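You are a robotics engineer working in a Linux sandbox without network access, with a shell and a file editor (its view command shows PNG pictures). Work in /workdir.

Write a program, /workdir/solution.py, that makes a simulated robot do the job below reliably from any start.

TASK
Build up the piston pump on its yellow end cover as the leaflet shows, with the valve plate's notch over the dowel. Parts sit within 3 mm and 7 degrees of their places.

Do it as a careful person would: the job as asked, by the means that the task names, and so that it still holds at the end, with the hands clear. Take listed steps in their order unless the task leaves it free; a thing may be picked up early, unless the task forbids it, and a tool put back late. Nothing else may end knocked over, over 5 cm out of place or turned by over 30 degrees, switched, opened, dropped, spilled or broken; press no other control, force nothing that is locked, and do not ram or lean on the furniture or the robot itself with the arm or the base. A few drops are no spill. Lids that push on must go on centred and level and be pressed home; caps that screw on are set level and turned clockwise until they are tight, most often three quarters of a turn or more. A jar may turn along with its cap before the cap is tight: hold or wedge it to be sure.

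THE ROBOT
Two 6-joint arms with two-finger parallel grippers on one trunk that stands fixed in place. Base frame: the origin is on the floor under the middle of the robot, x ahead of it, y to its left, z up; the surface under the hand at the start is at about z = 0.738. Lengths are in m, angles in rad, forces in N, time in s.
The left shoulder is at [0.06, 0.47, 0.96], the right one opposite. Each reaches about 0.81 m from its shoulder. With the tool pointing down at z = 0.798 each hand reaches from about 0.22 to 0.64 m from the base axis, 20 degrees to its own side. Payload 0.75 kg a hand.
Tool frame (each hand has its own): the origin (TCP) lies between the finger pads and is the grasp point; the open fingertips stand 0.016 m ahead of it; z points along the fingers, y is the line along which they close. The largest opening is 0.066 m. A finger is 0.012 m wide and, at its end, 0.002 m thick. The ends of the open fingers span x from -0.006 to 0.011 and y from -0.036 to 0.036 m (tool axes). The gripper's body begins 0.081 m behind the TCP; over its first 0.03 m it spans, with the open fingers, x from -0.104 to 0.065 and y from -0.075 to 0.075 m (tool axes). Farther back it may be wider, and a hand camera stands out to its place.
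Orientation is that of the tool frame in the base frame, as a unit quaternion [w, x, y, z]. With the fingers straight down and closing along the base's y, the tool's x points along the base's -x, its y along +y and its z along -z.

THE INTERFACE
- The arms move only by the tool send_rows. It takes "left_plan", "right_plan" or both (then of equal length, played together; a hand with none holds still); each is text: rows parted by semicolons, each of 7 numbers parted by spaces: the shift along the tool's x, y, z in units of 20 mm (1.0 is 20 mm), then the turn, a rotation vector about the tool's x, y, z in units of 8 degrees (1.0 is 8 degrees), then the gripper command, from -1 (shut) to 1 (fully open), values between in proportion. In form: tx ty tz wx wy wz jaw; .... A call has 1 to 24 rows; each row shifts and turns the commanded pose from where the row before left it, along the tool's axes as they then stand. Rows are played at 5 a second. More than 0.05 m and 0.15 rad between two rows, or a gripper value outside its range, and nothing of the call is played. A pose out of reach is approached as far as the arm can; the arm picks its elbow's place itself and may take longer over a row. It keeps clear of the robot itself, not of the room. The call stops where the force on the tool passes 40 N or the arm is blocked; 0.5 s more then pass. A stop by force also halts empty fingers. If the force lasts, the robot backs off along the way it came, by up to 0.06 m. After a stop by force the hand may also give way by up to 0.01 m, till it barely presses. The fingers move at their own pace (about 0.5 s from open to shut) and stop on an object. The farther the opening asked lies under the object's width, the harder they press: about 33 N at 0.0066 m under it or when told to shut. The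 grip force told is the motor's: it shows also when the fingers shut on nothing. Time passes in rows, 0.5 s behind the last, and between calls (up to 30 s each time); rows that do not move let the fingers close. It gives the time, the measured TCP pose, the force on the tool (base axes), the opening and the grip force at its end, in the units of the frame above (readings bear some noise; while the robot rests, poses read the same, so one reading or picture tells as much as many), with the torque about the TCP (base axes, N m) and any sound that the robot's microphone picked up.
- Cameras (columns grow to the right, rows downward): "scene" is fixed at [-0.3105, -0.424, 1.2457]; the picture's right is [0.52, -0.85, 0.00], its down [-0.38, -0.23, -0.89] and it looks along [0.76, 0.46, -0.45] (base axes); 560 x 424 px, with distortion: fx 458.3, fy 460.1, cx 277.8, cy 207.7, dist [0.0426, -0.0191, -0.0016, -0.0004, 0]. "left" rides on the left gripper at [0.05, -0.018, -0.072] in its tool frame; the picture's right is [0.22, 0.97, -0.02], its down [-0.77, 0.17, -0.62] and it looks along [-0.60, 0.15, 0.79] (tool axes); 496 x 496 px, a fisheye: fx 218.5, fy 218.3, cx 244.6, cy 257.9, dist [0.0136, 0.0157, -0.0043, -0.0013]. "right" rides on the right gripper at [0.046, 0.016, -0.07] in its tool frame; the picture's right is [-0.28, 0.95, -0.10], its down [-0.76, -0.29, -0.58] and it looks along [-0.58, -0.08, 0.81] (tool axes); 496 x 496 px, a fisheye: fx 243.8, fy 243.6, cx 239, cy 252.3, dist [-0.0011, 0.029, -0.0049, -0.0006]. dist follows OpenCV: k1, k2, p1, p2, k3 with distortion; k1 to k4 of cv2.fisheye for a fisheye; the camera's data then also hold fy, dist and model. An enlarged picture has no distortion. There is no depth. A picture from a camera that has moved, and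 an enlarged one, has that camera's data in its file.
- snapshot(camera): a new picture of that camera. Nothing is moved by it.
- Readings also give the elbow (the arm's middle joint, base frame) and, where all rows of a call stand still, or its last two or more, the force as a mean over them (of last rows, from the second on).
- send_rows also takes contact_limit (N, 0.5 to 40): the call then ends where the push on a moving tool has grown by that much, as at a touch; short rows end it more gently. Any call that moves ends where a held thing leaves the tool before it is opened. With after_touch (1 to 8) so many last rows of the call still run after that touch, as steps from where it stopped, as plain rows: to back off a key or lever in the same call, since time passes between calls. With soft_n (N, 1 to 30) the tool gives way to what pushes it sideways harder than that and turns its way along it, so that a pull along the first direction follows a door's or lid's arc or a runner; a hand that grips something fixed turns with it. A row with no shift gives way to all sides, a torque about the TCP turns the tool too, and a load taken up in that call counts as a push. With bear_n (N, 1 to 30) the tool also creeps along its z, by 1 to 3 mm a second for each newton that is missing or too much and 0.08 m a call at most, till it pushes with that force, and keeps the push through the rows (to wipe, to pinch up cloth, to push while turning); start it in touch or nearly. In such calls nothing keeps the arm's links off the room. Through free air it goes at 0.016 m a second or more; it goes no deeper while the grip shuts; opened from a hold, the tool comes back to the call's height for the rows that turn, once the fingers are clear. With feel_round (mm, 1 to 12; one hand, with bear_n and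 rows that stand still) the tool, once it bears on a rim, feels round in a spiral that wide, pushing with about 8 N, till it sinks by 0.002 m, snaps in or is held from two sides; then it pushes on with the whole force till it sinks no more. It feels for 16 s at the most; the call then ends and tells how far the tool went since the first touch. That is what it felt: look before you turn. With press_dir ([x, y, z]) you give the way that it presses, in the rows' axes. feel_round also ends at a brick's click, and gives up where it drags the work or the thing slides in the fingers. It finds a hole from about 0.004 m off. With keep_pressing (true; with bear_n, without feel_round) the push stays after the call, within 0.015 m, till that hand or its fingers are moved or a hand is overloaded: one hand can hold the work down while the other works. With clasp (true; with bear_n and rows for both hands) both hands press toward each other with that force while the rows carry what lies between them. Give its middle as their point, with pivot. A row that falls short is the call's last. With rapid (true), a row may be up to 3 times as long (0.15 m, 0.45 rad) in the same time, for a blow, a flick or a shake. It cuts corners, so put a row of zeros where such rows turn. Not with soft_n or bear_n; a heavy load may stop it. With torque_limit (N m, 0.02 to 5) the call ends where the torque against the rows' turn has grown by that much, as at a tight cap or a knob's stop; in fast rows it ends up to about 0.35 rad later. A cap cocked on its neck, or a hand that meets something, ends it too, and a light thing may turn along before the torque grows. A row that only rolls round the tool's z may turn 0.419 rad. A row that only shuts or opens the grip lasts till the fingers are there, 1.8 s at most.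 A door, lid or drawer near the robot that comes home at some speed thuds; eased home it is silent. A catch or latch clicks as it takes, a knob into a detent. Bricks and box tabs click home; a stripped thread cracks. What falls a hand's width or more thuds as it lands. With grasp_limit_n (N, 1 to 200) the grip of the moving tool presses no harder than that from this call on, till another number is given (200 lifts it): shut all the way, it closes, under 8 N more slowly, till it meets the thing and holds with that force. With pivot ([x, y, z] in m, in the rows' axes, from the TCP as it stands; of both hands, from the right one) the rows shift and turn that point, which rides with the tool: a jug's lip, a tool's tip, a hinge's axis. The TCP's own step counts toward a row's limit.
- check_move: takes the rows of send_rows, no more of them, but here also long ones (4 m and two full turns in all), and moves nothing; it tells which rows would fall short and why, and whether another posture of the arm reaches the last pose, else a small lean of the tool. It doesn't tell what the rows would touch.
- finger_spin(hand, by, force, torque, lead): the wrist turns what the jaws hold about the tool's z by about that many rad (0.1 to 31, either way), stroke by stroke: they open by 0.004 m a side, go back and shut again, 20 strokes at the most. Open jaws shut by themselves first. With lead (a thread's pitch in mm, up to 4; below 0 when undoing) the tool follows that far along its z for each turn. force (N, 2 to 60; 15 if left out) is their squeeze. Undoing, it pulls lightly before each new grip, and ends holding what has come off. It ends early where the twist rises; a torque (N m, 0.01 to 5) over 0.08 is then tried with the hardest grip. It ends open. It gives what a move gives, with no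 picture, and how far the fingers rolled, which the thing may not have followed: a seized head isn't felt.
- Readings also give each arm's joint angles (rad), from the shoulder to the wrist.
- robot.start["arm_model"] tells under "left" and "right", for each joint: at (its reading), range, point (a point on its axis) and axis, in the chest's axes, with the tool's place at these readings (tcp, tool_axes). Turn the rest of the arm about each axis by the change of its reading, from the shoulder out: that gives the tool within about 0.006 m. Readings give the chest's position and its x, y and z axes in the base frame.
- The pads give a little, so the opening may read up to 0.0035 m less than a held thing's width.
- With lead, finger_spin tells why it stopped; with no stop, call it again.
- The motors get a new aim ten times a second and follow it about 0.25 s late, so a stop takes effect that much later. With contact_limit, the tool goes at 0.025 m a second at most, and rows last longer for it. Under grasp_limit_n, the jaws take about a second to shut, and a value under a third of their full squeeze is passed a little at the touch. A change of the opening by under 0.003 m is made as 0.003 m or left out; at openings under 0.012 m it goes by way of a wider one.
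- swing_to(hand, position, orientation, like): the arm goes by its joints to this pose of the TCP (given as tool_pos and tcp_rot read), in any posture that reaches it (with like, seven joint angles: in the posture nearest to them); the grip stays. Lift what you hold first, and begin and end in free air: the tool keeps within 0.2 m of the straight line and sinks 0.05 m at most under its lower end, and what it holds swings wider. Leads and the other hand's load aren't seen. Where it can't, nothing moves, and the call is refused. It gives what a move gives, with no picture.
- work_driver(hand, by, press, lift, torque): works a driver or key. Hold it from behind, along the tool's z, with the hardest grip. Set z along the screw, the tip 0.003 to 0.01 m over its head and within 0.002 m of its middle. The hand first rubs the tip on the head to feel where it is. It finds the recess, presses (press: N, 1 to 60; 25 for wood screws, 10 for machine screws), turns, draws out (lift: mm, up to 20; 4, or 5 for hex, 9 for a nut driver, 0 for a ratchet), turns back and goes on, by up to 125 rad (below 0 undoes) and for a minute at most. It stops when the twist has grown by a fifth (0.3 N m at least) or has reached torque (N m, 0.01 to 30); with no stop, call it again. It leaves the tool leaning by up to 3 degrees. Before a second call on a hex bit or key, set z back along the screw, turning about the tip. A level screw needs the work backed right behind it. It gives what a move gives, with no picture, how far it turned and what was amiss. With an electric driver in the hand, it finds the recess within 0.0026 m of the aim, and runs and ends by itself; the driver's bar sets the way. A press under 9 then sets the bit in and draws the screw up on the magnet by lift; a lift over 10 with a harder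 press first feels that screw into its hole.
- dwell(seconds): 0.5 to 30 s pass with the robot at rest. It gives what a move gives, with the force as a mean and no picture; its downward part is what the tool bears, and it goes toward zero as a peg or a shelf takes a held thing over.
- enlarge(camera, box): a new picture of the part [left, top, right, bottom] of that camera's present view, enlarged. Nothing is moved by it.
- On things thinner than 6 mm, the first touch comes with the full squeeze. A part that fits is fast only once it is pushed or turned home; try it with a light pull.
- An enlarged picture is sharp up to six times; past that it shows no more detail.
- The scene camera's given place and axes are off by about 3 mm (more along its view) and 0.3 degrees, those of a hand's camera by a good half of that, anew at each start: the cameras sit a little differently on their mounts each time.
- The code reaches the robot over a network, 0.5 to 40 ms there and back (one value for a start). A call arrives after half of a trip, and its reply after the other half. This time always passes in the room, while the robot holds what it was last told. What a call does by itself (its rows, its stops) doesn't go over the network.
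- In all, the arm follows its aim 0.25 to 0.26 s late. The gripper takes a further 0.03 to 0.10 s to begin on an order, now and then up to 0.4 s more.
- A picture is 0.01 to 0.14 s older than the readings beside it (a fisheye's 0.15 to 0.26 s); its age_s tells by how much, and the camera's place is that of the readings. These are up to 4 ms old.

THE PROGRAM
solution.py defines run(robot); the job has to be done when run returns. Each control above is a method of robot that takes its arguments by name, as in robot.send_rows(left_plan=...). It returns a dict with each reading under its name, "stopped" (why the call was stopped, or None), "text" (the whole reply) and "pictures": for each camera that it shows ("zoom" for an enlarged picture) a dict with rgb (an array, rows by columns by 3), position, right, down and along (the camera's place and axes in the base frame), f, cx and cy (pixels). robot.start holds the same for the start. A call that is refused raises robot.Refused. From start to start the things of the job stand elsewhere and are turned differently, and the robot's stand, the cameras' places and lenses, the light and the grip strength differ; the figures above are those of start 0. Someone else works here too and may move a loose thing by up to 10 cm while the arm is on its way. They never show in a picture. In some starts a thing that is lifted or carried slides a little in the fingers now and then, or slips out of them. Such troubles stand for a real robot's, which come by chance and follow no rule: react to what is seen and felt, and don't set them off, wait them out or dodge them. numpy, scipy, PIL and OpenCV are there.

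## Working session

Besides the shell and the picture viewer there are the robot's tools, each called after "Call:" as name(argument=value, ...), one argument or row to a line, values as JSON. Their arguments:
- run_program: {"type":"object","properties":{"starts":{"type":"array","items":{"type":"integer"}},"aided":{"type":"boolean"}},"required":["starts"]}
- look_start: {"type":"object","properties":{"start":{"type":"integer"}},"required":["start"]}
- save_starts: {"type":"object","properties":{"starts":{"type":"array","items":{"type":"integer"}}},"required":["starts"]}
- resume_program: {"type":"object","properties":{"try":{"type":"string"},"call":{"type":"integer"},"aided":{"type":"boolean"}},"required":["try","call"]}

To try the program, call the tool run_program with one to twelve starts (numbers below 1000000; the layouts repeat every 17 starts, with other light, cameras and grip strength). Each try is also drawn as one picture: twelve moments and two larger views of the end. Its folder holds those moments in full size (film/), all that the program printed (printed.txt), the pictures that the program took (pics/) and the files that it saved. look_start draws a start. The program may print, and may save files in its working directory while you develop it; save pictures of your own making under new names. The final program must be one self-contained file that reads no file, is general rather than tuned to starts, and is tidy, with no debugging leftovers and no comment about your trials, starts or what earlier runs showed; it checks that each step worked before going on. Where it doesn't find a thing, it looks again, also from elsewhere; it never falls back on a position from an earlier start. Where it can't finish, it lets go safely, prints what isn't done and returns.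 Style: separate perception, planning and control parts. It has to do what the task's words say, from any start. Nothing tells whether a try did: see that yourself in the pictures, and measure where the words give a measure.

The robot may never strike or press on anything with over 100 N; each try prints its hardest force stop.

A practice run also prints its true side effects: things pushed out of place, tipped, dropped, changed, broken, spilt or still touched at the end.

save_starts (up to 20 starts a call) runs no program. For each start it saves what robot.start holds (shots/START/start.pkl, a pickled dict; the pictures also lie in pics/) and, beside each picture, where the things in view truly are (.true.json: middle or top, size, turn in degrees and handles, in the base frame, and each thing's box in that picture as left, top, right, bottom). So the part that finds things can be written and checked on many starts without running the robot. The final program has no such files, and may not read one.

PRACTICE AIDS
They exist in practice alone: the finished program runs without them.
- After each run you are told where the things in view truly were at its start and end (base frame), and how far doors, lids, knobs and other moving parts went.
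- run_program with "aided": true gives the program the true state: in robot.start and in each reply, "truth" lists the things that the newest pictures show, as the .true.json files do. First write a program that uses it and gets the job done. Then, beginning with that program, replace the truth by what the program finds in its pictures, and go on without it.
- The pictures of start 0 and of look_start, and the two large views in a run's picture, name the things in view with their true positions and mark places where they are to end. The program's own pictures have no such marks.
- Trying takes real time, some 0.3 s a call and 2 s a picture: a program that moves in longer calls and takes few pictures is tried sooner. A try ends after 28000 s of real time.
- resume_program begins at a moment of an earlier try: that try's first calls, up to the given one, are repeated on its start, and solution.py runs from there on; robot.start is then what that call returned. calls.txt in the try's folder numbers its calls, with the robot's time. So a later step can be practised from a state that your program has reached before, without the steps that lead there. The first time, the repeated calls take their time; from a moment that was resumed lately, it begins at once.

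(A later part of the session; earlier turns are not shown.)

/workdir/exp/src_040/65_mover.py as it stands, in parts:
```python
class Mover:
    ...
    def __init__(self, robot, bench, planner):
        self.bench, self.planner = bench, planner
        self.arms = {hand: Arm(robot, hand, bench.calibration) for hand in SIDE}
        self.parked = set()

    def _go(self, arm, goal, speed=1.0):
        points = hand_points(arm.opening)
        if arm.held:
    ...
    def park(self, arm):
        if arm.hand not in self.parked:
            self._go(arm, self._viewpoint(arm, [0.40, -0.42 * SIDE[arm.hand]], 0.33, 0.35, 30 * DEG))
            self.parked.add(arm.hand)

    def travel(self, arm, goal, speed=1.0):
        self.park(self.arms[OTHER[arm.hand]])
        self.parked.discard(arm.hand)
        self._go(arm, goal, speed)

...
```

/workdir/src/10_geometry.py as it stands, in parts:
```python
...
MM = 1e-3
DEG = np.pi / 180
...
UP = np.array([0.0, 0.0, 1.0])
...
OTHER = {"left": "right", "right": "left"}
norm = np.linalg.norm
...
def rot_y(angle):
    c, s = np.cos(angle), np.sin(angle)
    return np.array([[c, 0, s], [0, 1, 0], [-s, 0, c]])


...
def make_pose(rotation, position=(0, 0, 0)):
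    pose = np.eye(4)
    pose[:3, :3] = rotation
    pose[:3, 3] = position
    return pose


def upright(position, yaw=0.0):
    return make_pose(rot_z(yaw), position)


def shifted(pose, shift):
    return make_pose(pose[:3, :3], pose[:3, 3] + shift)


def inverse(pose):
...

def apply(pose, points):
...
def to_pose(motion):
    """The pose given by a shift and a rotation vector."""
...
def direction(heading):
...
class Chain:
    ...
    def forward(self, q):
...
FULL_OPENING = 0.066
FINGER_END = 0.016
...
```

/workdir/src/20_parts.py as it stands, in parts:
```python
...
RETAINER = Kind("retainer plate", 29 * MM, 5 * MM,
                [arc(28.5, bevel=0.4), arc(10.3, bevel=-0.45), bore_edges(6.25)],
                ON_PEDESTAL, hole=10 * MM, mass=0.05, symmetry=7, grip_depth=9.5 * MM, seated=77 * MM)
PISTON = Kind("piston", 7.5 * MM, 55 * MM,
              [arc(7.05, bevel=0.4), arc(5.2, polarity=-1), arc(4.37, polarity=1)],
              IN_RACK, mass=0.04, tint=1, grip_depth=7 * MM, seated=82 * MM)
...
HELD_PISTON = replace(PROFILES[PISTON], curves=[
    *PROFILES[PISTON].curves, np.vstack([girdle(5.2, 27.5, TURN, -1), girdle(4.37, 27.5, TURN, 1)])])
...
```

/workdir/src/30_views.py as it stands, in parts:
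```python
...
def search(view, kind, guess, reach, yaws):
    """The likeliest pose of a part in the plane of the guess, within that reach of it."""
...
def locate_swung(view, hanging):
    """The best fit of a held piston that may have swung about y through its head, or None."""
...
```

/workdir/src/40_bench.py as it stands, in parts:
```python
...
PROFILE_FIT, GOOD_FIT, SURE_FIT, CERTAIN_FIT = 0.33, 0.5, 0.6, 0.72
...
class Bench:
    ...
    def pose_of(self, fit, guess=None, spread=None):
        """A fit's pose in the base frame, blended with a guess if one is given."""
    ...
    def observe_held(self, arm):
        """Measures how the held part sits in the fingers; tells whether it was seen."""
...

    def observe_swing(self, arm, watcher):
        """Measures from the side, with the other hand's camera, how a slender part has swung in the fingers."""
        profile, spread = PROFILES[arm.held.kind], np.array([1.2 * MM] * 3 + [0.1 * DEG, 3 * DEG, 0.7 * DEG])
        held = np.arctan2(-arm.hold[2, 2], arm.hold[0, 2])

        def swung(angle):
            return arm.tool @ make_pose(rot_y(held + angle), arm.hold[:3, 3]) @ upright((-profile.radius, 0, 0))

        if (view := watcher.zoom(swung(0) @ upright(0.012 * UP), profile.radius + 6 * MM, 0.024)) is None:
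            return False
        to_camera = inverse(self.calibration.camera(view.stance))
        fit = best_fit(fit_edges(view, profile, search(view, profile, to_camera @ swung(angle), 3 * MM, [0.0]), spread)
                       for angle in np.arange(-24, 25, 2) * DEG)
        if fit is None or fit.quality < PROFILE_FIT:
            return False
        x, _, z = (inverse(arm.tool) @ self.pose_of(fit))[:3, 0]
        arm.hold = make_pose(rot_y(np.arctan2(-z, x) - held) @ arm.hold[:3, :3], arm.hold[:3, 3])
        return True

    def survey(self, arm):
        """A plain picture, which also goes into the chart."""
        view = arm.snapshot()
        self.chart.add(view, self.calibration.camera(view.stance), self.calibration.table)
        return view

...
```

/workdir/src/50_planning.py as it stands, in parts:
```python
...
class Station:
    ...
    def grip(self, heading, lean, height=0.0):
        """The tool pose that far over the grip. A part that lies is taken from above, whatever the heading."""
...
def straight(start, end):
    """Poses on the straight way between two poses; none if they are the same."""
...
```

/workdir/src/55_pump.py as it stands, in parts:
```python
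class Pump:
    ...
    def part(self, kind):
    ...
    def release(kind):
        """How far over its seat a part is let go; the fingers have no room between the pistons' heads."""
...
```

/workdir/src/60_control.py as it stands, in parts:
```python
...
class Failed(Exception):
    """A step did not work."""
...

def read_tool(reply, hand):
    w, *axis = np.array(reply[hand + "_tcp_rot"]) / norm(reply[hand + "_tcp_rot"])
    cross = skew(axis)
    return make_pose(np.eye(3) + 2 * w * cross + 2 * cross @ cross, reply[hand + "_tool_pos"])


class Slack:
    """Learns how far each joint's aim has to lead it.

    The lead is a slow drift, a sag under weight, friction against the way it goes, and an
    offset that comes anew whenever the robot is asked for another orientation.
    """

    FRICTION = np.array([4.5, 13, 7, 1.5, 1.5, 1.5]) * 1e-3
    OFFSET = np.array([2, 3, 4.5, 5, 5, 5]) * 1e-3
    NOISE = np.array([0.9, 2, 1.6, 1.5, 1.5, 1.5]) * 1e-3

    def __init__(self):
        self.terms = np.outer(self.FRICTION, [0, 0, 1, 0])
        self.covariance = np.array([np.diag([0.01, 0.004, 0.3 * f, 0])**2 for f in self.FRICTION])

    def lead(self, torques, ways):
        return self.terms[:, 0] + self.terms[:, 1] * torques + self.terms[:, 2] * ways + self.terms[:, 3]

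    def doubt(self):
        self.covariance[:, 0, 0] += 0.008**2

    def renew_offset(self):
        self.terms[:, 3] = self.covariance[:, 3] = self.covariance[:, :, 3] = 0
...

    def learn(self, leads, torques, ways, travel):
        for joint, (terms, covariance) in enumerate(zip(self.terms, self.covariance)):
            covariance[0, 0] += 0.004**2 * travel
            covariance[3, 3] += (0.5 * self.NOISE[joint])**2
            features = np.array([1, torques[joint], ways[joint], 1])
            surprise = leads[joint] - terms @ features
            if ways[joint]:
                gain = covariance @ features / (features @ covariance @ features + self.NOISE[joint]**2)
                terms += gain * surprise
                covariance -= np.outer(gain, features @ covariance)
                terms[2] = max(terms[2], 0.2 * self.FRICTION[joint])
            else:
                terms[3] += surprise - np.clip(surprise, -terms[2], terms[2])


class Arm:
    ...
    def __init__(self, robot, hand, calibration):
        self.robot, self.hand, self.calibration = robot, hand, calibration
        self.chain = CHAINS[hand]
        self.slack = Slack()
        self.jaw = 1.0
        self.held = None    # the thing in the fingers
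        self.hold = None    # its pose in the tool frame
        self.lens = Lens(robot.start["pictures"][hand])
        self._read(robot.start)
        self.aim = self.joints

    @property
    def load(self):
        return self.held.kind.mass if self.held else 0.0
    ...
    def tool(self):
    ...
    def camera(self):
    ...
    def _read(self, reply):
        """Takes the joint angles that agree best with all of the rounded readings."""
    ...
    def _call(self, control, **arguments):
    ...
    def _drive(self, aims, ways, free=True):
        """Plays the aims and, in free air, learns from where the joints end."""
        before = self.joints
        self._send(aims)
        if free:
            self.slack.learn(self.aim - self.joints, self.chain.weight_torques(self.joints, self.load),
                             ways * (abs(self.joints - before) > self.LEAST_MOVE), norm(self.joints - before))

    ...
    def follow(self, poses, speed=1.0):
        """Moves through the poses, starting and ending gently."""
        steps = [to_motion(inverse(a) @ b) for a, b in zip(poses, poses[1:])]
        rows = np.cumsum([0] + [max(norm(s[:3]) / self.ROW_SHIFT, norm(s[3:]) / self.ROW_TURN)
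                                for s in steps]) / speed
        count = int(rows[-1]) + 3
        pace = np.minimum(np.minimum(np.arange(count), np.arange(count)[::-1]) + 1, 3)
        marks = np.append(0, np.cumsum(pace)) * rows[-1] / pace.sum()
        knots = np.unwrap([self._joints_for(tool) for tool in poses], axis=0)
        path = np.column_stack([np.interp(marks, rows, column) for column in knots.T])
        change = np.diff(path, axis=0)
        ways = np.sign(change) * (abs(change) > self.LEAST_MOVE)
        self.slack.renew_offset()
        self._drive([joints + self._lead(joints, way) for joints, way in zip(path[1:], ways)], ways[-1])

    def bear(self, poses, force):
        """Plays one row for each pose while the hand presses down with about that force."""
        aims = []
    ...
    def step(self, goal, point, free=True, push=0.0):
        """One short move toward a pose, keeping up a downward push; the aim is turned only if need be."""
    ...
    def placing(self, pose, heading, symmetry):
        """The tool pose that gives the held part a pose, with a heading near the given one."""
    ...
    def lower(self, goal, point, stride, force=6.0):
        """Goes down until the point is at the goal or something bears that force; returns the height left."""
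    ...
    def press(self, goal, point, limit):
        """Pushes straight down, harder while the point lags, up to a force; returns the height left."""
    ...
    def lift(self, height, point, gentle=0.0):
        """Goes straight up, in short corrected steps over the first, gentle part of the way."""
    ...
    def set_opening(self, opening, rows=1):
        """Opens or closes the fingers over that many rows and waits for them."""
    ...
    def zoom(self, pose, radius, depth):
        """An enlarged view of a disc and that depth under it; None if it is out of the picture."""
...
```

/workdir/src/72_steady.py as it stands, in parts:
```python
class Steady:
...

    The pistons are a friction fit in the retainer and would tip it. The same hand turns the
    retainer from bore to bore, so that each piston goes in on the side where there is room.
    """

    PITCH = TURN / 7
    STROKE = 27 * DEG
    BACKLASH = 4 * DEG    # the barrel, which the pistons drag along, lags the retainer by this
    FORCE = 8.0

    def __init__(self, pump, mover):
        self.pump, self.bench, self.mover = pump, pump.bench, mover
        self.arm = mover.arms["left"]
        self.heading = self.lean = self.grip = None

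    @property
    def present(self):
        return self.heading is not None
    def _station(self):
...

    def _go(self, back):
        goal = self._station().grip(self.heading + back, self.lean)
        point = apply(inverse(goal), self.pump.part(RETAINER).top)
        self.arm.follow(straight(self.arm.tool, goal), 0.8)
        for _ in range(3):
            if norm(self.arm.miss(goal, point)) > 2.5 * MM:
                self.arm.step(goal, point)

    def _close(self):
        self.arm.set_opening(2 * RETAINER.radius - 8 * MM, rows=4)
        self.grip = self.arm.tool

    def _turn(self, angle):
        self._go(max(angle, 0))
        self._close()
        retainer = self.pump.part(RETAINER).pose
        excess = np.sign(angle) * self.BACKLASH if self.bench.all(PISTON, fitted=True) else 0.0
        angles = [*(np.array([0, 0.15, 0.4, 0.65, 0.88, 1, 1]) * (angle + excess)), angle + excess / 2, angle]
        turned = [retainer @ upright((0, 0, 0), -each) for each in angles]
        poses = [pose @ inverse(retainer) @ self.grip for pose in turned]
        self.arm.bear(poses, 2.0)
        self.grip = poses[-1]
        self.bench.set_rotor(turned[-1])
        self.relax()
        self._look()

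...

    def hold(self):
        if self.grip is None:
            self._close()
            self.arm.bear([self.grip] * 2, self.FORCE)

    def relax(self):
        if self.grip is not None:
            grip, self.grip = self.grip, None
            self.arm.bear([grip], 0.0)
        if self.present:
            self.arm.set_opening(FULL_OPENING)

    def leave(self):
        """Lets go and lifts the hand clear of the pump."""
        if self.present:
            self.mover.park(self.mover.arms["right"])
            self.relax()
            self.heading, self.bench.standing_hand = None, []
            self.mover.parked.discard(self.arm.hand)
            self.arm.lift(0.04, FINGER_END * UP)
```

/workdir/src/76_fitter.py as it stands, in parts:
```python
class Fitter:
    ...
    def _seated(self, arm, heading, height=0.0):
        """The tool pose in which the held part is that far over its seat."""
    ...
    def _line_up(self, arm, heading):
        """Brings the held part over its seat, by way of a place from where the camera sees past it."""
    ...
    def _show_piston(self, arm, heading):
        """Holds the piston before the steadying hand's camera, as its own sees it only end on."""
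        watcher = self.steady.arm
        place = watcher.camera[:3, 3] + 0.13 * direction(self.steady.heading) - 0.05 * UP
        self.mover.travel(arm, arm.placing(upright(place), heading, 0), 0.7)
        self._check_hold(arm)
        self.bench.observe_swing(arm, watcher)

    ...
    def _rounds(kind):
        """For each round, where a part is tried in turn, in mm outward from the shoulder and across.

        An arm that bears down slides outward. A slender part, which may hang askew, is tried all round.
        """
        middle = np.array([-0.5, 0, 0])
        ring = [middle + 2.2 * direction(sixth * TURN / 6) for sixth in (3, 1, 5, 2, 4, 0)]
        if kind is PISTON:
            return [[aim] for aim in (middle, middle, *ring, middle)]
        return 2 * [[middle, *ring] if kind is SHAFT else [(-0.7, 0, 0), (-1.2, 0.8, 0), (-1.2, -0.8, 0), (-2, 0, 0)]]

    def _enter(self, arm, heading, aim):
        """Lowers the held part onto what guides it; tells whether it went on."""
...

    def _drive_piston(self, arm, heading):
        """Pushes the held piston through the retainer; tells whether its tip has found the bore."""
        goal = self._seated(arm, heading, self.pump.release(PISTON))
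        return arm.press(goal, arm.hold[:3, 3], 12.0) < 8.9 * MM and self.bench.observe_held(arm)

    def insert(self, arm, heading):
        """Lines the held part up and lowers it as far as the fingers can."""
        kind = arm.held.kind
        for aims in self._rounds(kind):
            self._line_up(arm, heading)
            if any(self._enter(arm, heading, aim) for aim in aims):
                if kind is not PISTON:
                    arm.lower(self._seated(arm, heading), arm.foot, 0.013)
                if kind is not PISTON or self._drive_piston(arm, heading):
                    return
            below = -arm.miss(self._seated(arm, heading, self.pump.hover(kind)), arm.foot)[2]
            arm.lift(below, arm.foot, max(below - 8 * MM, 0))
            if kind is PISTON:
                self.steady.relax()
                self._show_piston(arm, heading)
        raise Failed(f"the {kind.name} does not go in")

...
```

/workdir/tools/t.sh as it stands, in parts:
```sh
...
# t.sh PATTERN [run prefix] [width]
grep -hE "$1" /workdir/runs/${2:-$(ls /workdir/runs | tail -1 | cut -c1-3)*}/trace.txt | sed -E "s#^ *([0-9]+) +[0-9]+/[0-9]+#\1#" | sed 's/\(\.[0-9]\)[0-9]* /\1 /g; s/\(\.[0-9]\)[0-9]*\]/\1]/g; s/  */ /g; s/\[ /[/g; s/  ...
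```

```bash
cd /workdir; cat > /tmp/rt.py <<'E'
import re,glob,sys
for r in sorted(glob.glob('/workdir/runs/'+sys.argv[1])):
    out='';on=False
    try: L=open(r+'/trace.txt').readlines()
    except: continue
    for l in L:
        if 'PICK' in l:
            on='retainer' in l or 'thrust' in l or 'valve' in l
            if on: cur=' | '+l.split('PICK ')[1][:3]+' '+re.search(r'\] (\w)',l).group(1)+':'
        if on and 'bear' in l and cur: out+=cur;cur=''
        if on and not cur and 'step' in l: on=False
        m=re.search(r'HELD.* tilt (\S+) M (\S+)',l)
        if m and on and not cur: out+=' %s/%s'%m.groups()
    if out: print(r[-12:],int(r.split('start')[1])%17,out)
E
python3 /tmp/rt.py '04[3-9]*'; awk '$1>=436 && $1<=475' runs/049_start152/trace.txt | grep -vE "fit " | cut -c1-130 | head -60
```

```text
s/043_start0 0  | ret r: 0.9/1.05 1.4/0.69 1.9/0.69 2.9/0.73 | ret r: 5.7/0.22
s/043_start8 8  | ret r: 5.6/0.17 | thr l: 6.3/0.22
046_start121 2  | ret r: 3.1/0.33 3.0/0.18 0.2/0.18 | ret r: 3.4/0.88 2.5/0.40 4.8/0.29 6.9/0.12 | thr l: 5.3/0.22
046_start122 3  | ret l: 4.4/0.31 6.4/0.33 | thr l: 3.1/0.28 5.4/0.19
046_start123 4  | ret l: 7.0/0.35 | thr l: 6.7/0.27
046_start124 5  | ret l: 5.6/0.29
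046_start125 6  | ret l: 6.5/0.27 | thr l: 7.1/0.27
046_start128 9  | ret l: 6.9/0.26 | thr l: 5.6/0.32
046_start129 10  | ret l: 7.7/0.42 | thr l: 5.9/0.27
046_start130 11  | ret l: 6.7/0.19 | thr l: 6.2/0.24
046_start131 12  | ret l: 0.6/1.29 0.6/1.09 1.1/1.13 1.5/0.99 | ret l: 4.4/0.29 6.4/0.36 | thr l: 4.9/0.31 5.6/0.34
046_start132 13  | ret l: 5.8/0.23
046_start133 14  | ret l: 7.0/0.26 | thr l: 7.1/0.27
049_start136 0  | ret r: 0.9/0.76 1.6/0.58 2.3/0.59 3.0/0.72 | ret r: 11.5/0.15 | thr l: 4.0/0.39 5.2/0.37
049_start137 1  | ret r: 0.8/0.89 1.1/0.54 1.7/0.65 2.4/0.79 | ret r: 4.4/0.17 4.6/0.15 4.5/0.18 4.4/0.18 | ret r: 13.9/0.20 | thr l: 6.9/0.26
049_start143 7  | ret l: 2.5/0.55 4.0/0.48 4.7/0.39 6.0/0.50 | thr l: 5.6/0.22
049_start144 8  | ret r: 5.6/0.16 | thr l: 6.2/0.34
049_start151 15  | ret r: 3.7/0.29 5.0/0.27 5.5/0.28 | thr l: 5.9/0.22
049_start152 16  | ret r: 0.9/0.62 0.7/0.73 1.1/0.54 1.3/0.56 | ret r: 1.3/0.65 1.4/0.55 2.2/0.52 7.1/0.06 | thr l: 6.4/0.17
 436  519/499     open 55.0 -> 57.0
 437  520/502     open 0.0 -> 56.7
 438  524/511     bear r 4.0 758.6534412751287 [-0.16 -0.43 -0.97] 7.7
 439  524/512   HELD retainer plate True [-4.52  0.87 -3.73] [ 0.25 -0.16 -0.73] tilt 0.9 M 0.62
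 440  530/522     bear r 4.0 758.9683232815947 [-0.06 -0.35 -0.64] 9.0
 441  530/522   HELD retainer plate True [-0.42 -0.56 -0.29] [0.08 0.05 0.03] tilt 0.7 M 0.73
 442  535/532     bear r 4.0 759.4209273988348 [ 0.04 -0.22 -0.17] 6.9
 443  535/532   HELD retainer plate True [-0.34 -0.92 -0.46] [-0.22 -0.04  0.32] tilt 1.1 M 0.54
 444  541/542     bear r 4.0 759.8365899367471 [-0.19 -0.15  0.26] 7.1
 445  541/543   HELD retainer plate True [-0.51  0.16 -0.17] [-0.08 -0.02  0.26] tilt 1.3 M 0.56
 445  541/543 TROUBLE the retainer plate sits tight on its spigot
 446  543/546 REPLY ["right hand out of reach, approached as far as the arm can: row 1 (row 1: the arm can't take that pose from t
 446  543/546 TROUBLE the arm cannot go there
 446  543/546 RECOVER
 446  543/546 CHECKPOINT rk retainer plate
 447  544/548     follow [435.45  85.8  835.78] [ -4.39  -3.93 -13.65]
 449  554/553     follow [523.28 -39.88 916.21] [-1.31 -7.75 -0.12]
 449  554/553     open 66.0 -> 66.1
 452  556/555   rec end cover [537.09 -46.71 764.51] -76.4 dz 0.2
 452  556/555 CHECKPOINT ck retainer plate
 452  556/555 PICK retainer plate [436.43  92.63 755.56] right lean 39 head 74 -> 76 cost 1.24 real 555 cpu 20
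 454  566/560     follow [433.67  82.79 816.99] [-6.08  7.68 -4.13]
 454  566/560     open 66.0 -> 66.1
 456  567/562   rec retainer plate [435.55  91.71 755.25] -27.1 dz 0.1
 457  568/562     follow [432.81  81.86 780.18] [0.81 6.59 2.38]
 457  568/562     open 66.0 -> 66.1
 460  570/564   rec retainer plate [435.73  91.63 755.11] -27.2 dz -0.0
 461  571/565     step [1.51 1.94 0.23] [ 0.81  0.26 -0.47] f -3.9
 462  572/565     step [-0.84 -1.06 -0.81] [ 0.88  0.01 -0.21] f -3.7
 463  573/566     step [-0.84 -1.06  1.69] [ 0.88  0.01 -0.21] f -3.7
 464  574/566     step [ 5.    6.74 11.13] [-0.21  1.49 -1.53] f 2.4
 464  574/566 TROUBLE something is in the way
 464  574/566 RECOVER
 464  574/566 CHECKPOINT rk retainer plate
 465  576/568     follow [438.1   88.39 841.9 ] [2.32 1.35 5.68]
 467  586/573     follow [521.74 -40.05 915.78] [ 4.58 -9.01 11.35]
 467  586/573     open 66.0 -> 66.1
 470  587/575   rec end cover [537.13 -46.8  764.43] -76.4 dz 0.3
 470  587/575 CHECKPOINT ck retainer plate
 470  587/575 PICK retainer plate [435.73  91.63 755.11] right lean 39 head 24 -> 26 cost 1.62 real 575 cpu 22
 471  590/576     follow [426.42  87.42 846.86] [ 3.95 -0.38 17.03]
 472  591/577     follow [426.42  87.42 816.86] [0.94 0.36 0.53]
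 472  591/577     open 66.0 -> 66.1
 474  591/578   rec retainer plate [436.46  91.09 754.74] -27.3 dz -0.0
 475  593/579     follow [427.14  86.88 779.67] [ 2.98 -1.16 -2.25]
 475  593/579     open 66.0 -> 66.1
```

```bash
cd /workdir; grep -h "REPLY.*reach" runs/*/trace.txt | sed -E 's/.*REPLY//' | cut -c1-260 | sort | uniq -c | sort -rn | head -8; cat > solution.py <<'E'
import numpy as np
def run(robot):
    def show(tag,r): print(tag,r['time'],r['right_tool_pos'],r['right_tcp_rot'],r['left_tool_pos'],r['stopped'],[l for l in r['text'].split('\n') if 'reach' in l or 'commanded' in l])
    show('start',robot.start)
    z='0 0 0 0 0 0 1'
    r=robot.send_rows(right_plan='; '.join(['0 0 1 0 0 0 1']*4+[z]*2));show('down',r)
    r=robot.send_rows(right_plan='; '.join(['-1.5 0 0 0 0 0 1']*4+[z]*2));show('out',r)
    r=robot.send_rows(right_plan='; '.join(['1.5 0 0 0 0 0 1']*4+[z]*2));show('back',r)
    r=robot.send_rows(right_plan='; '.join(['-1.5 0 0 0 0 0 1']*14+[z]*2));show('far',r)
    r=robot.send_rows(right_plan='; '.join([z]*2));show('still',r)
    r=robot.send_rows(right_plan='; '.join(['1.5 0 0 0 0 0 1']*4+[z]*2));show('back4',r)
    for i in range(3):
        p,q=r['right_tool_pos'],r['right_tcp_rot']
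        r=robot.swing_to(hand='right',position=p,orientation=q,like=r['right_joint angles']);show('swing',r)
        r=robot.send_rows(right_plan='; '.join([z]*2));show('still',r)
E
```

```text
      1  ["right hand out of reach, approached as far as the arm can: row 1 (row 1: the arm can't take that pose from this posture; short by 0.0 m and 0.052 rad)"]
      1  ["left hand out of reach, approached as far as the arm can: row 24 (row 24: the arm would meet the robot's body; short by 0.007 m and 0.07 rad)"]
      1  ["left hand out of reach, approached as far as the arm can: row 24 (row 24: the arm would meet the robot's body; short by 0.005 m and 0.052 rad)"]
      1  ["left hand out of reach, approached as far as the arm can: row 24 (row 24: the arm would meet the robot's body; short by 0.004 m and 0.035 rad)"]
      1  ["left hand out of reach, approached as far as the arm can: row 23 (row 23: the arm would meet the robot's body; short by 0.012 m and 0.122 rad)"]
      1  ["left hand out of reach, approached as far as the arm can: row 1 (row 1: the arm would meet the robot's body; short by 0.014 m and 0.122 rad)"]
      1  ["left hand out of reach, approached as far as the arm can: row 1 (row 1: the arm would meet the robot's body; short by 0.013 m and 0.122 rad)"]
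```

Call:
run_program(
  starts=[0],
)

```text
start 0: the program ran to its end; ended at 15 s after 12 calls; force stops 0; side effects: none; picture: runs/050_start0/film.png
truly, at the start (base frame, m): valve plate middle [0.4, 0.194, 0.759], turned 22.0 degrees; cylinder barrel middle [0.671, 0.183, 0.759], turned -27.0 degrees; barrel spring middle [0.501, 0.265, 0.752], turned 157.0 degrees; ball guide middle [0.595, 0.38, 0.745], turned 25.0 degrees; retainer plate middle [0.38, 0.108, 0.758], turned 76.0 degrees; drive shaft middle [0.417, -0.388, 0.806], turned -79.0 degrees; thrust plate middle [0.421, 0.279, 0.76], turned -1.0 degrees; pump piston middle [0.282, -0.06, 0.765], turned -112.0 degrees; pump piston middle [0.252, -0.28, 0.765], turned -88.0 degrees; pump piston middle [0.362, -0.353, 0.769], turned -48.0 degrees; pump piston middle [0.263, -0.355, 0.765], turned -37.0 degrees; pump piston middle [0.536, -0.181, 0.765], turned -76.0 degrees; pump piston middle [0.397, -0.164, 0.765], turned -95.0 degrees; pump piston middle [0.411, -0.347, 0.769], turned 35.0 degrees; parts board middle [0.447, 0.183, 0.748], turned -104.0 degrees; pump end cover middle [0.456, -0.071, 0.757], turned -120.0 degrees
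truly, at the end (base frame, m): valve plate middle [0.4, 0.194, 0.759], turned 22.0 degrees; cylinder barrel middle [0.671, 0.183, 0.759], turned -27.0 degrees; barrel spring middle [0.501, 0.265, 0.752], turned 157.0 degrees; ball guide middle [0.595, 0.38, 0.745], turned 25.0 degrees; retainer plate middle [0.38, 0.108, 0.758], turned 76.0 degrees; drive shaft middle [0.417, -0.388, 0.806], turned -79.0 degrees; thrust plate middle [0.421, 0.279, 0.76], turned -1.0 degrees; pump piston middle [0.282, -0.06, 0.765], turned -112.0 degrees; pump piston middle [0.252, -0.28, 0.765], turned -88.0 degrees; pump piston middle [0.362, -0.353, 0.769], turned -48.0 degrees; pump piston middle [0.263, -0.355, 0.765], turned -37.0 degrees; pump piston middle [0.536, -0.181, 0.765], turned -76.0 degrees; pump piston middle [0.397, -0.164, 0.765], turned -95.0 degrees; pump piston middle [0.411, -0.347, 0.769], turned 35.0 degrees; pump end cover middle [0.456, -0.071, 0.757], turned -120.0 degrees; piston block middle [0.384, -0.329, 0.752], turned -82.0 degrees
start 0.0 [0.3357, -0.1056, 1.0454] [-0.008, -0.003, 1.0, -0.009] [0.3569, 0.2183, 1.0366] None []
down 1.7 [0.3357, -0.1065, 0.9681] [-0.005, -0.002, 1.0, -0.006] [0.3566, 0.2187, 1.0366] None []
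out 3.4 [0.4537, -0.1095, 0.9629] [-0.009, 0.0, 1.0, -0.007] [0.3566, 0.2187, 1.0366] None []
back 5.1 [0.3386, -0.1069, 0.9608] [-0.009, -0.005, 1.0, -0.012] [0.3566, 0.2187, 1.0366] None []
far 7.1 [0.4915, -0.1067, 0.9595] [-0.012, -0.001, 1.0, -0.01] [0.3567, 0.2188, 1.0366] None ['right hand out of reach, approached as far as the arm can: row 6 (row 6: the arm is stretched; short by 0.021 m and 0.0 rad)']
still 8.0 [0.4923, -0.1062, 0.9614] [-0.01, -0.001, 1.0, -0.007] [0.3567, 0.2188, 1.0366] None []
back4 9.8 [0.3765, -0.1065, 0.9586] [-0.01, -0.005, 1.0, -0.011] [0.3567, 0.2188, 1.0366] None []
swing 10.5 [0.3756, -0.1076, 0.9526] [-0.016, -0.004, 1.0, -0.017] [0.3567, 0.2188, 1.0366] None []
still 11.4 [0.3756, -0.1077, 0.9522] [-0.016, -0.004, 1.0, -0.018] [0.3567, 0.2188, 1.0366] None []
swing 12.1 [0.3756, -0.1079, 0.9478] [-0.019, -0.004, 1.0, -0.021] [0.3567, 0.2188, 1.0366] None []
still 13.0 [0.3756, -0.1079, 0.9478] [-0.019, -0.004, 1.0, -0.021] [0.3567, 0.2188, 1.0366] None []
swing 13.7 [0.3751, -0.1082, 0.9436] [-0.022, -0.004, 0.999, -0.024] [0.3567, 0.2188, 1.0366] None []
still 14.6 [0.3751, -0.1082, 0.9436] [-0.022, -0.004, 0.999, -0.024] [0.3567, 0.2188, 1.0366] None []
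```

```bash
cd /workdir; awk '$1>=408 && $1<=446' runs/049_start143/trace.txt | grep -vE "fit .*(cover)" | sed -E 's#^ *([0-9]+) +[0-9]+/[0-9]+#\1#; s/  */ /g' | cut -c1-120 | head -60; echo;  awk '$1>=490 && $1<=541' runs/049_start143/trace.txt | grep -E "guide|open" | sed -E 's#^ *([0-9]+) +[0-9]+/[0-9]+#\1#; s/  */ /g' | cut -c1-120 | tail -22
```

```text
408 step [ 2.55 -0.99 -1.44] [-0.02 0.09 0.15] f -4.7
409 step [ 1.85 -2.83 -3.26] [-0.38 -0.07 0.54] f -5.0
410 step [ 1.37 -4.59 -5.07] [-0.67 -0.77 0.66] f -3.1
411 follow [312.54 165.02 841.6 ] [ 0.08 -2.2 -5.56]
412 follow [449.11 -99.96 904.41] [-0.15 1.45 2.78]
414 fit r ball guide q0.94 [-1.14 -1.03 0.42] [-0.06 0.29 0. ]
414 HELD ball guide True [ 0.15 -0.22 0.12] [-0.91 -0.3 -1.27] tilt 0.7 M 0.01
415 rec end cover [508.37 -83.75 763.99] -92.7 dz 0.5
416 fit r drive shaft q0.86 [ 0.13 0.96 -0.33] [-0.17 -0.08 0. ]
416 rec drive shaft [510.02 -82.94 871.29] -92.7 dz -0.3
417 follow [501.26 -85.73 900.21] [-2.16 -0.77 -2.91]
419 fit r ball guide q0.95 [ 0.02 -0.03 0.08] [-0.08 0.06 -0. ]
419 HELD ball guide True [-0. -0.1 -0. ] [ 0.04 0.03 -0.07] tilt 0.6 M 0.07
420 step [-1.28 0.49 -0.04] [ 0.19 -0.55 -0.01] f 0.7
421 step [ 0.6 -0.58 0.06] [ 0.2 -0.54 -0.02] f 1.0
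422 step [ 0.62 -0.81 -0.18] [ 0.06 -0.63 0.14] f -0.1
422 APPROACH [ 0.62 -0.81 0.82]
423 step [0.39 0.02 1.24] [-0.18 -0.51 0.43] f 1.1
424 step [1.79 2.36 2.84] [0.28 0.03 0.57] f 2.4
425 step [1.91 2.11 3.34] [0.18 0.03 0.68] f 2.3
426 step [2.03 2.04 5.06] [0.16 0.09 0.61] f 1.4
427 step [2.31 2.23 5.74] [0.18 0.11 0.61] f 3.3
428 step [2.1 2.12 2.84] [0.18 0.04 0.72] f 0.5
429 step [1.89 1.97 4.14] [0.09 0.11 0.71] f 3.4
430 step [1.96 2.16 5.5 ] [0.19 0.29 0.57] f 4.4
431 step [1.95 2.17 5.6 ] [0.18 0.3 0.61] f 3.1
432 step [1.86 2.21 5.51] [0.21 0.3 0.64] f 3.3
433 step [1.86 2.21 5.54] [0.21 0.3 0.64] f 4.0
433 LOWER 2.2 f -0.1 -> 4.0
433 ENTER True
434 step [2.32 2.42 8.91] [0.17 0.48 0.64] f 5.6
435 step [ 3.02 3.23 12.81] [0.25 0.8 0.59] f 10.5
436 step [ 3.45 3.49 14.02] [0.29 0.93 0.72] f 10.3
436 LOWER 36.0 f 4.0 -> 10.3
436 INSERT ball guide None
437 open 32.0 -> 32.4
438 follow [504.29 -82.64 905.98] [-0.62 -0.48 -3.35]
439 follow [503.67 -83.11 913.11] [ 1.12 1.02 -0.97]
440 follow [466.04 -81.96 913.11] [-0.49 1.83 0.58]
441 follow [466.04 -81.96 898.11] [-1.18 2.54 1.34]
442 open 66.0 -> 66.0
444 rec end cover [508.22 -83.79 763.9 ] -92.6 dz 0.0
445 fit r drive shaft q0.38 [4.33 2.31 1.88] [ 0.04 -0.02 -0. ]
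446 fit r ball guide q0.28 [ 2.17 -2.6 0.46] [-0.12 0.27 0. ]

500 open 66.0 -> 66.0
504 fit r ball guide q0.28 [-4.15 -0.02 -4.77] [-0.05 -0.03 0. ]
505 fit r ball guide q0.20 [-4.18 -2.22 2.71] [ 0.03 0.04 -0. ]
506 fit r ball guide q0.26 [-4.12 2.14 -0.08] [-0.36 0.08 -0. ]
507 fit r ball guide q0.29 [-5.55 0.21 -1.1 ] [-0.14 0.05 0. ]
508 fit r ball guide q0.24 [-4.2 2.57 1.39] [ 0.11 -0.02 -0. ]
509 fit r ball guide q0.33 [-4.2 -4.74 6.19] [ 0.61 -0.13 0. ]
510 fit r ball guide q0.32 [-3.68 -5.83 2.19] [0.71 0.3 0. ]
510 SITS ball guide None 
510 CHECKPOINT ck ball guide
510 PICK ball guide [513.16 -79.99 874.55] right lean 27 head 66 -> 65 cost 1.13 real 580 cpu 36
515 open 37.0 -> 37.0
517 fit r ball guide q0.54 [ 2.13 -2.84 -9.93] [-0.36 -0.01 0. ]
517 ODD ball guide [510.22 -81.89 864.6 ] tilt 0.7
526 open 21.0 -> 21.2
527 open 0.0 -> 19.8
535 fit r ball guide q0.55 [ 0.54 -0.79 0.59] [-2.96 2.4 -0. ]
535 HELD ball guide True [3.23 1.12 1.68] [-0.44 -0.53 -0.89] tilt 3.9 M 0.08
540 fit r ball guide q0.49 [ 1.71 -0.64 -2.74] [-5.58 2.63 0. ]
540 HELD ball guide False [0. 0. 0.] [0. 0. 0.] tilt 0.4 M 0.08
540 TROUBLE the ball guide cannot be made out in the fingers
540 CHECKPOINT rk ball guide
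```

```bash
cd /workdir; cat > tools/ins.py <<'E'
import re,glob,sys,collections
D=collections.defaultdict(list)
for r in sorted(glob.glob('/workdir/runs/'+sys.argv[1])):
    lows=[];ent=[]
    for l in open(r+'/trace.txt'):
        if 'PICK' in l: lows=[];ent=[]
        m=re.search(r'LOWER (\S+)',l)
        if m: lows.append(float(m.group(1)))
        if 'ENTER' in l: ent.append(lows[-1])
        m=re.search(r'INSERT (.*) None',l)
        if m and 'piston' not in l: D[m.group(1)].append('%s>%.0f'%('x'*(len(ent)-1),lows[-1]))
for k,v in D.items(): print(k,' '.join(v))
E
python3 tools/ins.py '04[69]*'; sed -n 1,80p src/10_geometry.py | grep -n "^def \|^class " ; grep -n "def to_motion" -A16 src/10_geometry.py; grep -n "def heading_of" -A6 src/*.py; head -30 src/10_geometry.py
```

```text
valve plate >1 >-0 >-0 >2 >1 >1
drive shaft >-0 >-0 >0 >1 >-0 >0
cylinder barrel >-1 >0 >-1 >0 >1 >1
spring >-0 >-0 >-0 >-0 >-0 >0
ball guide >0 >1 >36 >-1 >-0 >-1 >0
retainer plate >-0 >-0 >-0 >0 >-0 >-1
thrust plate >1 >-0 >-1 >0 >1 >-0
33:def rot_x(angle):
38:def rot_y(angle):
43:def rot_z(angle):
48:def wrap(angle, period=TURN):
52:def skew(v):
56:def make_pose(rotation, position=(0, 0, 0)):
63:def upright(position, yaw=0.0):
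67:def shifted(pose, shift):
71:def inverse(pose):
75:def apply(pose, points):
79:def to_pose(motion):
84:def to_motion(pose):
85-    """The shift and the rotation vector of a pose."""
86-    r = pose[:3, :3]
87-    axis = np.array([r[2, 1] - r[1, 2], r[0, 2] - r[2, 0], r[1, 0] - r[0, 1]]) / 2
88-    sine = norm(axis) + 1e-15
89-    return np.concatenate([pose[:3, 3], axis * np.arctan2(sine, (np.trace(r) - 1) / 2) / sine])
90-
91-
92-def adjoint(pose):
93-    """Carries small motions from the pose's own axes into the outer frame."""
94-    matrix = np.zeros((6, 6))
95-    matrix[:3, :3] = matrix[3:, 3:] = pose[:3, :3]
96-    matrix[:3, 3:] = skew(pose[:3, 3]) @ pose[:3, :3]
97-    return matrix
98-
99-
100-def yaw_of(pose):
src/10_geometry.py:130:def heading_of(tool):
src/10_geometry.py-131-    return np.arctan2(tool[0, 1], -tool[1, 1])
src/10_geometry.py-132-
src/10_geometry.py-133-
src/10_geometry.py-134-class Chain:
src/10_geometry.py-135-    """Nominal kinematics of one arm."""
src/10_geometry.py-136-
"""Build up the rotating group of an axial piston pump on its end cover.

The parts go on in the leaflet's order: valve plate, drive shaft, cylinder barrel, spring, ball
guide, retainer plate, seven pistons, thrust plate.

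Geometry     rigid motions, the arms' kinematics and the shapes of the hand and the parts.
Perception   finds parts by fitting their edges in the hand cameras' pictures, and learns from
             the same fits how far the hands truly lie from their readings.
Planning     chooses hands, grips and paths that are within reach and clear of everything.
Control      drives the soft arms along those paths and closes the loop on their readings.
Job          looks, picks, fits and checks, one part after the other.
"""
import itertools
from copy import copy
from dataclasses import dataclass, replace

import cv2
import numpy as np

# ------------------------------------------------------------------------------------------------
# Geometry
# ------------------------------------------------------------------------------------------------

MM = 1e-3
DEG = np.pi / 180
TURN = 2 * np.pi
UP = np.array([0.0, 0.0, 1.0])
SIDE = {"left": -1, "right": 1}
OTHER = {"left": "right", "right": "left"}
norm = np.linalg.norm
```

```bash
cd /workdir; cat tools/sub.py; cat > /tmp/ed.py <<'E'
from tools.sub import sub
import re
def cut(path,a,b,new):
    s=open(path).read();i=s.index(a);j=s.index(b,i) if b else len(s);open(path,'w').write(s[:i]+new+s[j:])
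cut('src/40_bench.py','    def observe_swing','    def survey','''    def observe_swing(self, arm, watcher):
        """Measures from the side, with the other hand's camera, how a piston has swung in the fingers."""
        axis, head = arm.hold[:3, 2], arm.hold[:3, 3]
        hanging = (arm.tool @ make_pose(rot_y(np.arctan2(-axis[2], axis[0])), head)
                   @ upright((-HELD_PISTON.radius, 0, 0)))
        view = watcher.zoom(hanging @ upright(0.012 * UP), HELD_PISTON.radius + 6 * MM, 0.024)
        fit = view and locate_swung(view, inverse(self.calibration.camera(view.stance)) @ hanging)
        if fit and fit.quality > GOOD_FIT:
            turn = np.cross(axis, (inverse(arm.tool) @ self.pose_of(fit))[:3, 0])
            arm.hold = to_pose(np.append(head, turn)) @ make_pose(arm.hold[:3, :3])

''')
cut('src/76_fitter.py','        watcher = self.steady.arm','        self.mover.travel(arm, arm.placing(upright(place)','''        watcher, slant = self.steady.arm, self.steady.lean + 12 * DEG
        place = watcher.camera[:3, 3] + 0.135 * (np.sin(slant) * direction(self.steady.heading) - np.cos(slant) * UP)
''')
s=open('src/76_fitter.py').read().replace('for aim in (middle, middle, *ring, middle)]','for aim in (middle, middle, middle, *ring)]');open('src/76_fitter.py','w').write(s)
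cut('src/76_fitter.py','    def _drive_piston','            below = -arm.miss','''    def _sink(self, arm, heading):
        """Takes an entered part down to where it is let go; a piston's tip only has to find the bore."""
        kind = arm.held.kind
        goal = self._seated(arm, heading, self.pump.release(kind))
        if kind is PISTON:
            return arm.press(goal, arm.hold[:3, 3], 12.0) < 8.9 * MM and self.bench.observe_held(arm)
        return arm.lower(goal, arm.foot, 0.013) < 5 * MM

    def insert(self, arm, heading):
        """Lines the held part up and lowers it as far as the fingers can."""
        kind = arm.held.kind
        for aims in self._rounds(kind):
            self._line_up(arm, heading)
            if any(self._enter(arm, heading, aim) for aim in aims) and self._sink(arm, heading):
                return
''')
# control
p='src/60_control.py';s=open(p).read()
s=s.replace('''        self._read(robot.start)
        self.aim = self.joints
''','''        self.partner = None
        self._read(robot.start)
        self.aim, self.aim_known = self.joints, True
''')
s=s.replace('''                self.aim = self.joints
                self.slack.doubt()
                raise Failed(reply["stopped"] or "the arm cannot go there")
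''','''                for arm in (self, self.partner) if reply["stopped"] else (self,):
                    arm.forget_aim(reply)
                raise Failed(reply["stopped"] or "the arm cannot go there")

    def forget_aim(self, reply):
        """Notes that the robot has put the aim about where the arm is, as it does when it cuts a call short."""
        self._read(reply)
        self.aim, self.aim_known = self.joints, False

    def _restate_aim(self):
        """Gives the aim as a pose, as rows can only shift it."""
        pose = self.chain.forward(self.aim)
        x, y, z, w = Rotation.from_matrix(pose[:3, :3]).as_quat().tolist()
        self._read(self._call("swing_to", hand=self.hand, position=pose[:3, 3].tolist(), orientation=[w, x, y, z],
                              like=np.insert(self.aim, 2, 0.0).tolist()))
        self.aim_known = True
''')
s=s.replace('''    def doubt(self):
        self.covariance[:, 0, 0] += 0.008**2

''','')
s=s.replace('''        if free:
            self.slack.learn(''','''        if free and self.aim_known:
            self.slack.learn(''')
s=s.replace('''for joints, way in zip(path[1:], ways)], ways[-1])
''','''for joints, way in zip(path[1:], ways)], ways[-1])
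        if not self.aim_known:
            self._restate_aim()
''')
s=s.replace('''    def learn(self, leads, torques, ways, travel):
''','''    def learn(self, leads, torques, ways, travel):
        if abs(leads - self.lead(torques, ways)).max() > self.BLOCKED:
            return
''')
s=s.replace('''1.5, 1.5, 1.5]) * 1e-3

    def __init__(self):
        self.terms''','''1.5, 1.5, 1.5]) * 1e-3
    BLOCKED = 0.06

    def __init__(self):
        self.terms''')
i=s.index('def read_tool');j=s.index('class Slack')
s=s[:i]+'''def read_tool(reply, hand):
    w, x, y, z = reply[hand + "_tcp_rot"]
    return make_pose(Rotation.from_quat([x, y, z, w]).as_matrix(), reply[hand + "_tool_pos"])


'''+s[j:]
open(p,'w').write(s)
p='src/10_geometry.py';s=open(p).read().replace('import numpy as np\n','import numpy as np\nfrom scipy.spatial.transform import Rotation\n');open(p,'w').write(s)
p='src/65_mover.py';s=open(p).read().replace('''        self.parked = set()
''','''        self.parked = set()
        for hand, arm in self.arms.items():
            arm.partner = self.arms[OTHER[hand]]
''');open(p,'w').write(s)
# steady
p='src/72_steady.py';s=open(p).read()
s=s.replace('    FORCE = 8.0\n','').replace('''        self.heading = self.lean = self.grip = None
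''','''        self.heading = self.lean = self.grip = None
        self.ahead = 0.0    # how far the hand is turned anticlockwise from its heading
        self.force = 6.0
''');open(p,'w').write(s)
cut(p,'    def _go(self, back)','    def _close','''    def _go(self, ahead):
        self.ahead = ahead
        self.arm.follow(straight(self.arm.tool, self._station().grip(self.heading + ahead, self.lean)), 0.8)
        self._centre()

    def _centre(self):
        """Centres the open fingers on the retainer, and before they rise if they have slid under it."""
        goal = self._station().grip(self.heading + self.ahead, self.lean)
        point = apply(inverse(goal), self.pump.part(RETAINER).top)
        for _ in range(4):
            miss = self.arm.miss(goal, point)
            if norm(miss) > 2.8 * MM:
                caught = miss[2] < -4 * MM and abs(miss @ goal[:3, 1]) > 2 * MM
                self.arm.step(shifted(goal, caught * miss * UP), point)

''')
s=open(p).read()
s=s.replace('''        self.grip = poses[-1]
''','''        self.grip, self.ahead = poses[-1], self.ahead - angle
''');open(p,'w').write(s)
cut(p,'    def hold(self)',None,'''    def hold(self):
        """Bears down on the retainer, and less hard from then on if the fingers slide down its rim."""
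        while self.grip is None:
            self._close()
            self.arm.bear([self.grip] * 2, self.force)
            if self.grip[2, 3] - self.arm.tool[2, 3] > 1.5 * MM and self.force > 0:
                self.force -= 2.0
                self.relax()

    def relax(self):
        if self.grip is not None:
            self.arm.bear([self.grip], 0.0)
            self.arm.set_opening(FULL_OPENING)
            self.grip = None
            self._centre()

    def leave(self):
        """Lets go and lifts the hand clear of the pump."""
        if self.present:
            self.mover.park(self.mover.arms["right"])
            self.relax()
            self._centre()
            self.arm.lift(0.04, FINGER_END * UP, 0.02)
            self.heading, self.bench.standing_hand = None, []
            self.mover.parked.discard(self.arm.hand)
''')
E
python3 /tmp/ed.py; sed -n 76,83p src/10_geometry.py; grep -n "def _come" -A14 src/72_steady.py
```

```text
def sub(f,a,b,n=1):
    f=f if '/' in f else '/workdir/src/'+f
    s=open(f).read();assert a in s,(f,a);open(f,'w').write(s.replace(a,b) if n==0 else s.replace(a,b,n))
def apply(pose, points):
    return np.asarray(points) @ pose[:3, :3].T + pose[:3, 3]


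def to_pose(motion):
    """The pose given by a shift and a rotation vector."""
    return make_pose(cv2.Rodrigues(np.array(motion[3:], float))[0], motion[:3])

47:    def _come(self):
48-        station = self._station()
49-        grip = self.mover.planner.steadying_grip(self.arm.hand, station, self.STROKE)
50-        if grip is None:
51-            raise Hopeless("there is no room to hold the retainer plate")
52-        self.mover.travel(self.arm, station.grip(*grip, station.rise))
53-        self.heading, self.lean = grip
54-        self.mover.parked.add(self.arm.hand)
55-        self.arm.set_opening(FULL_OPENING)
56-        self.arm.settle()
57-        self._look()
58-        self._go(0)
59-
60-    def _go(self, ahead):
61-        self.ahead = ahead
```

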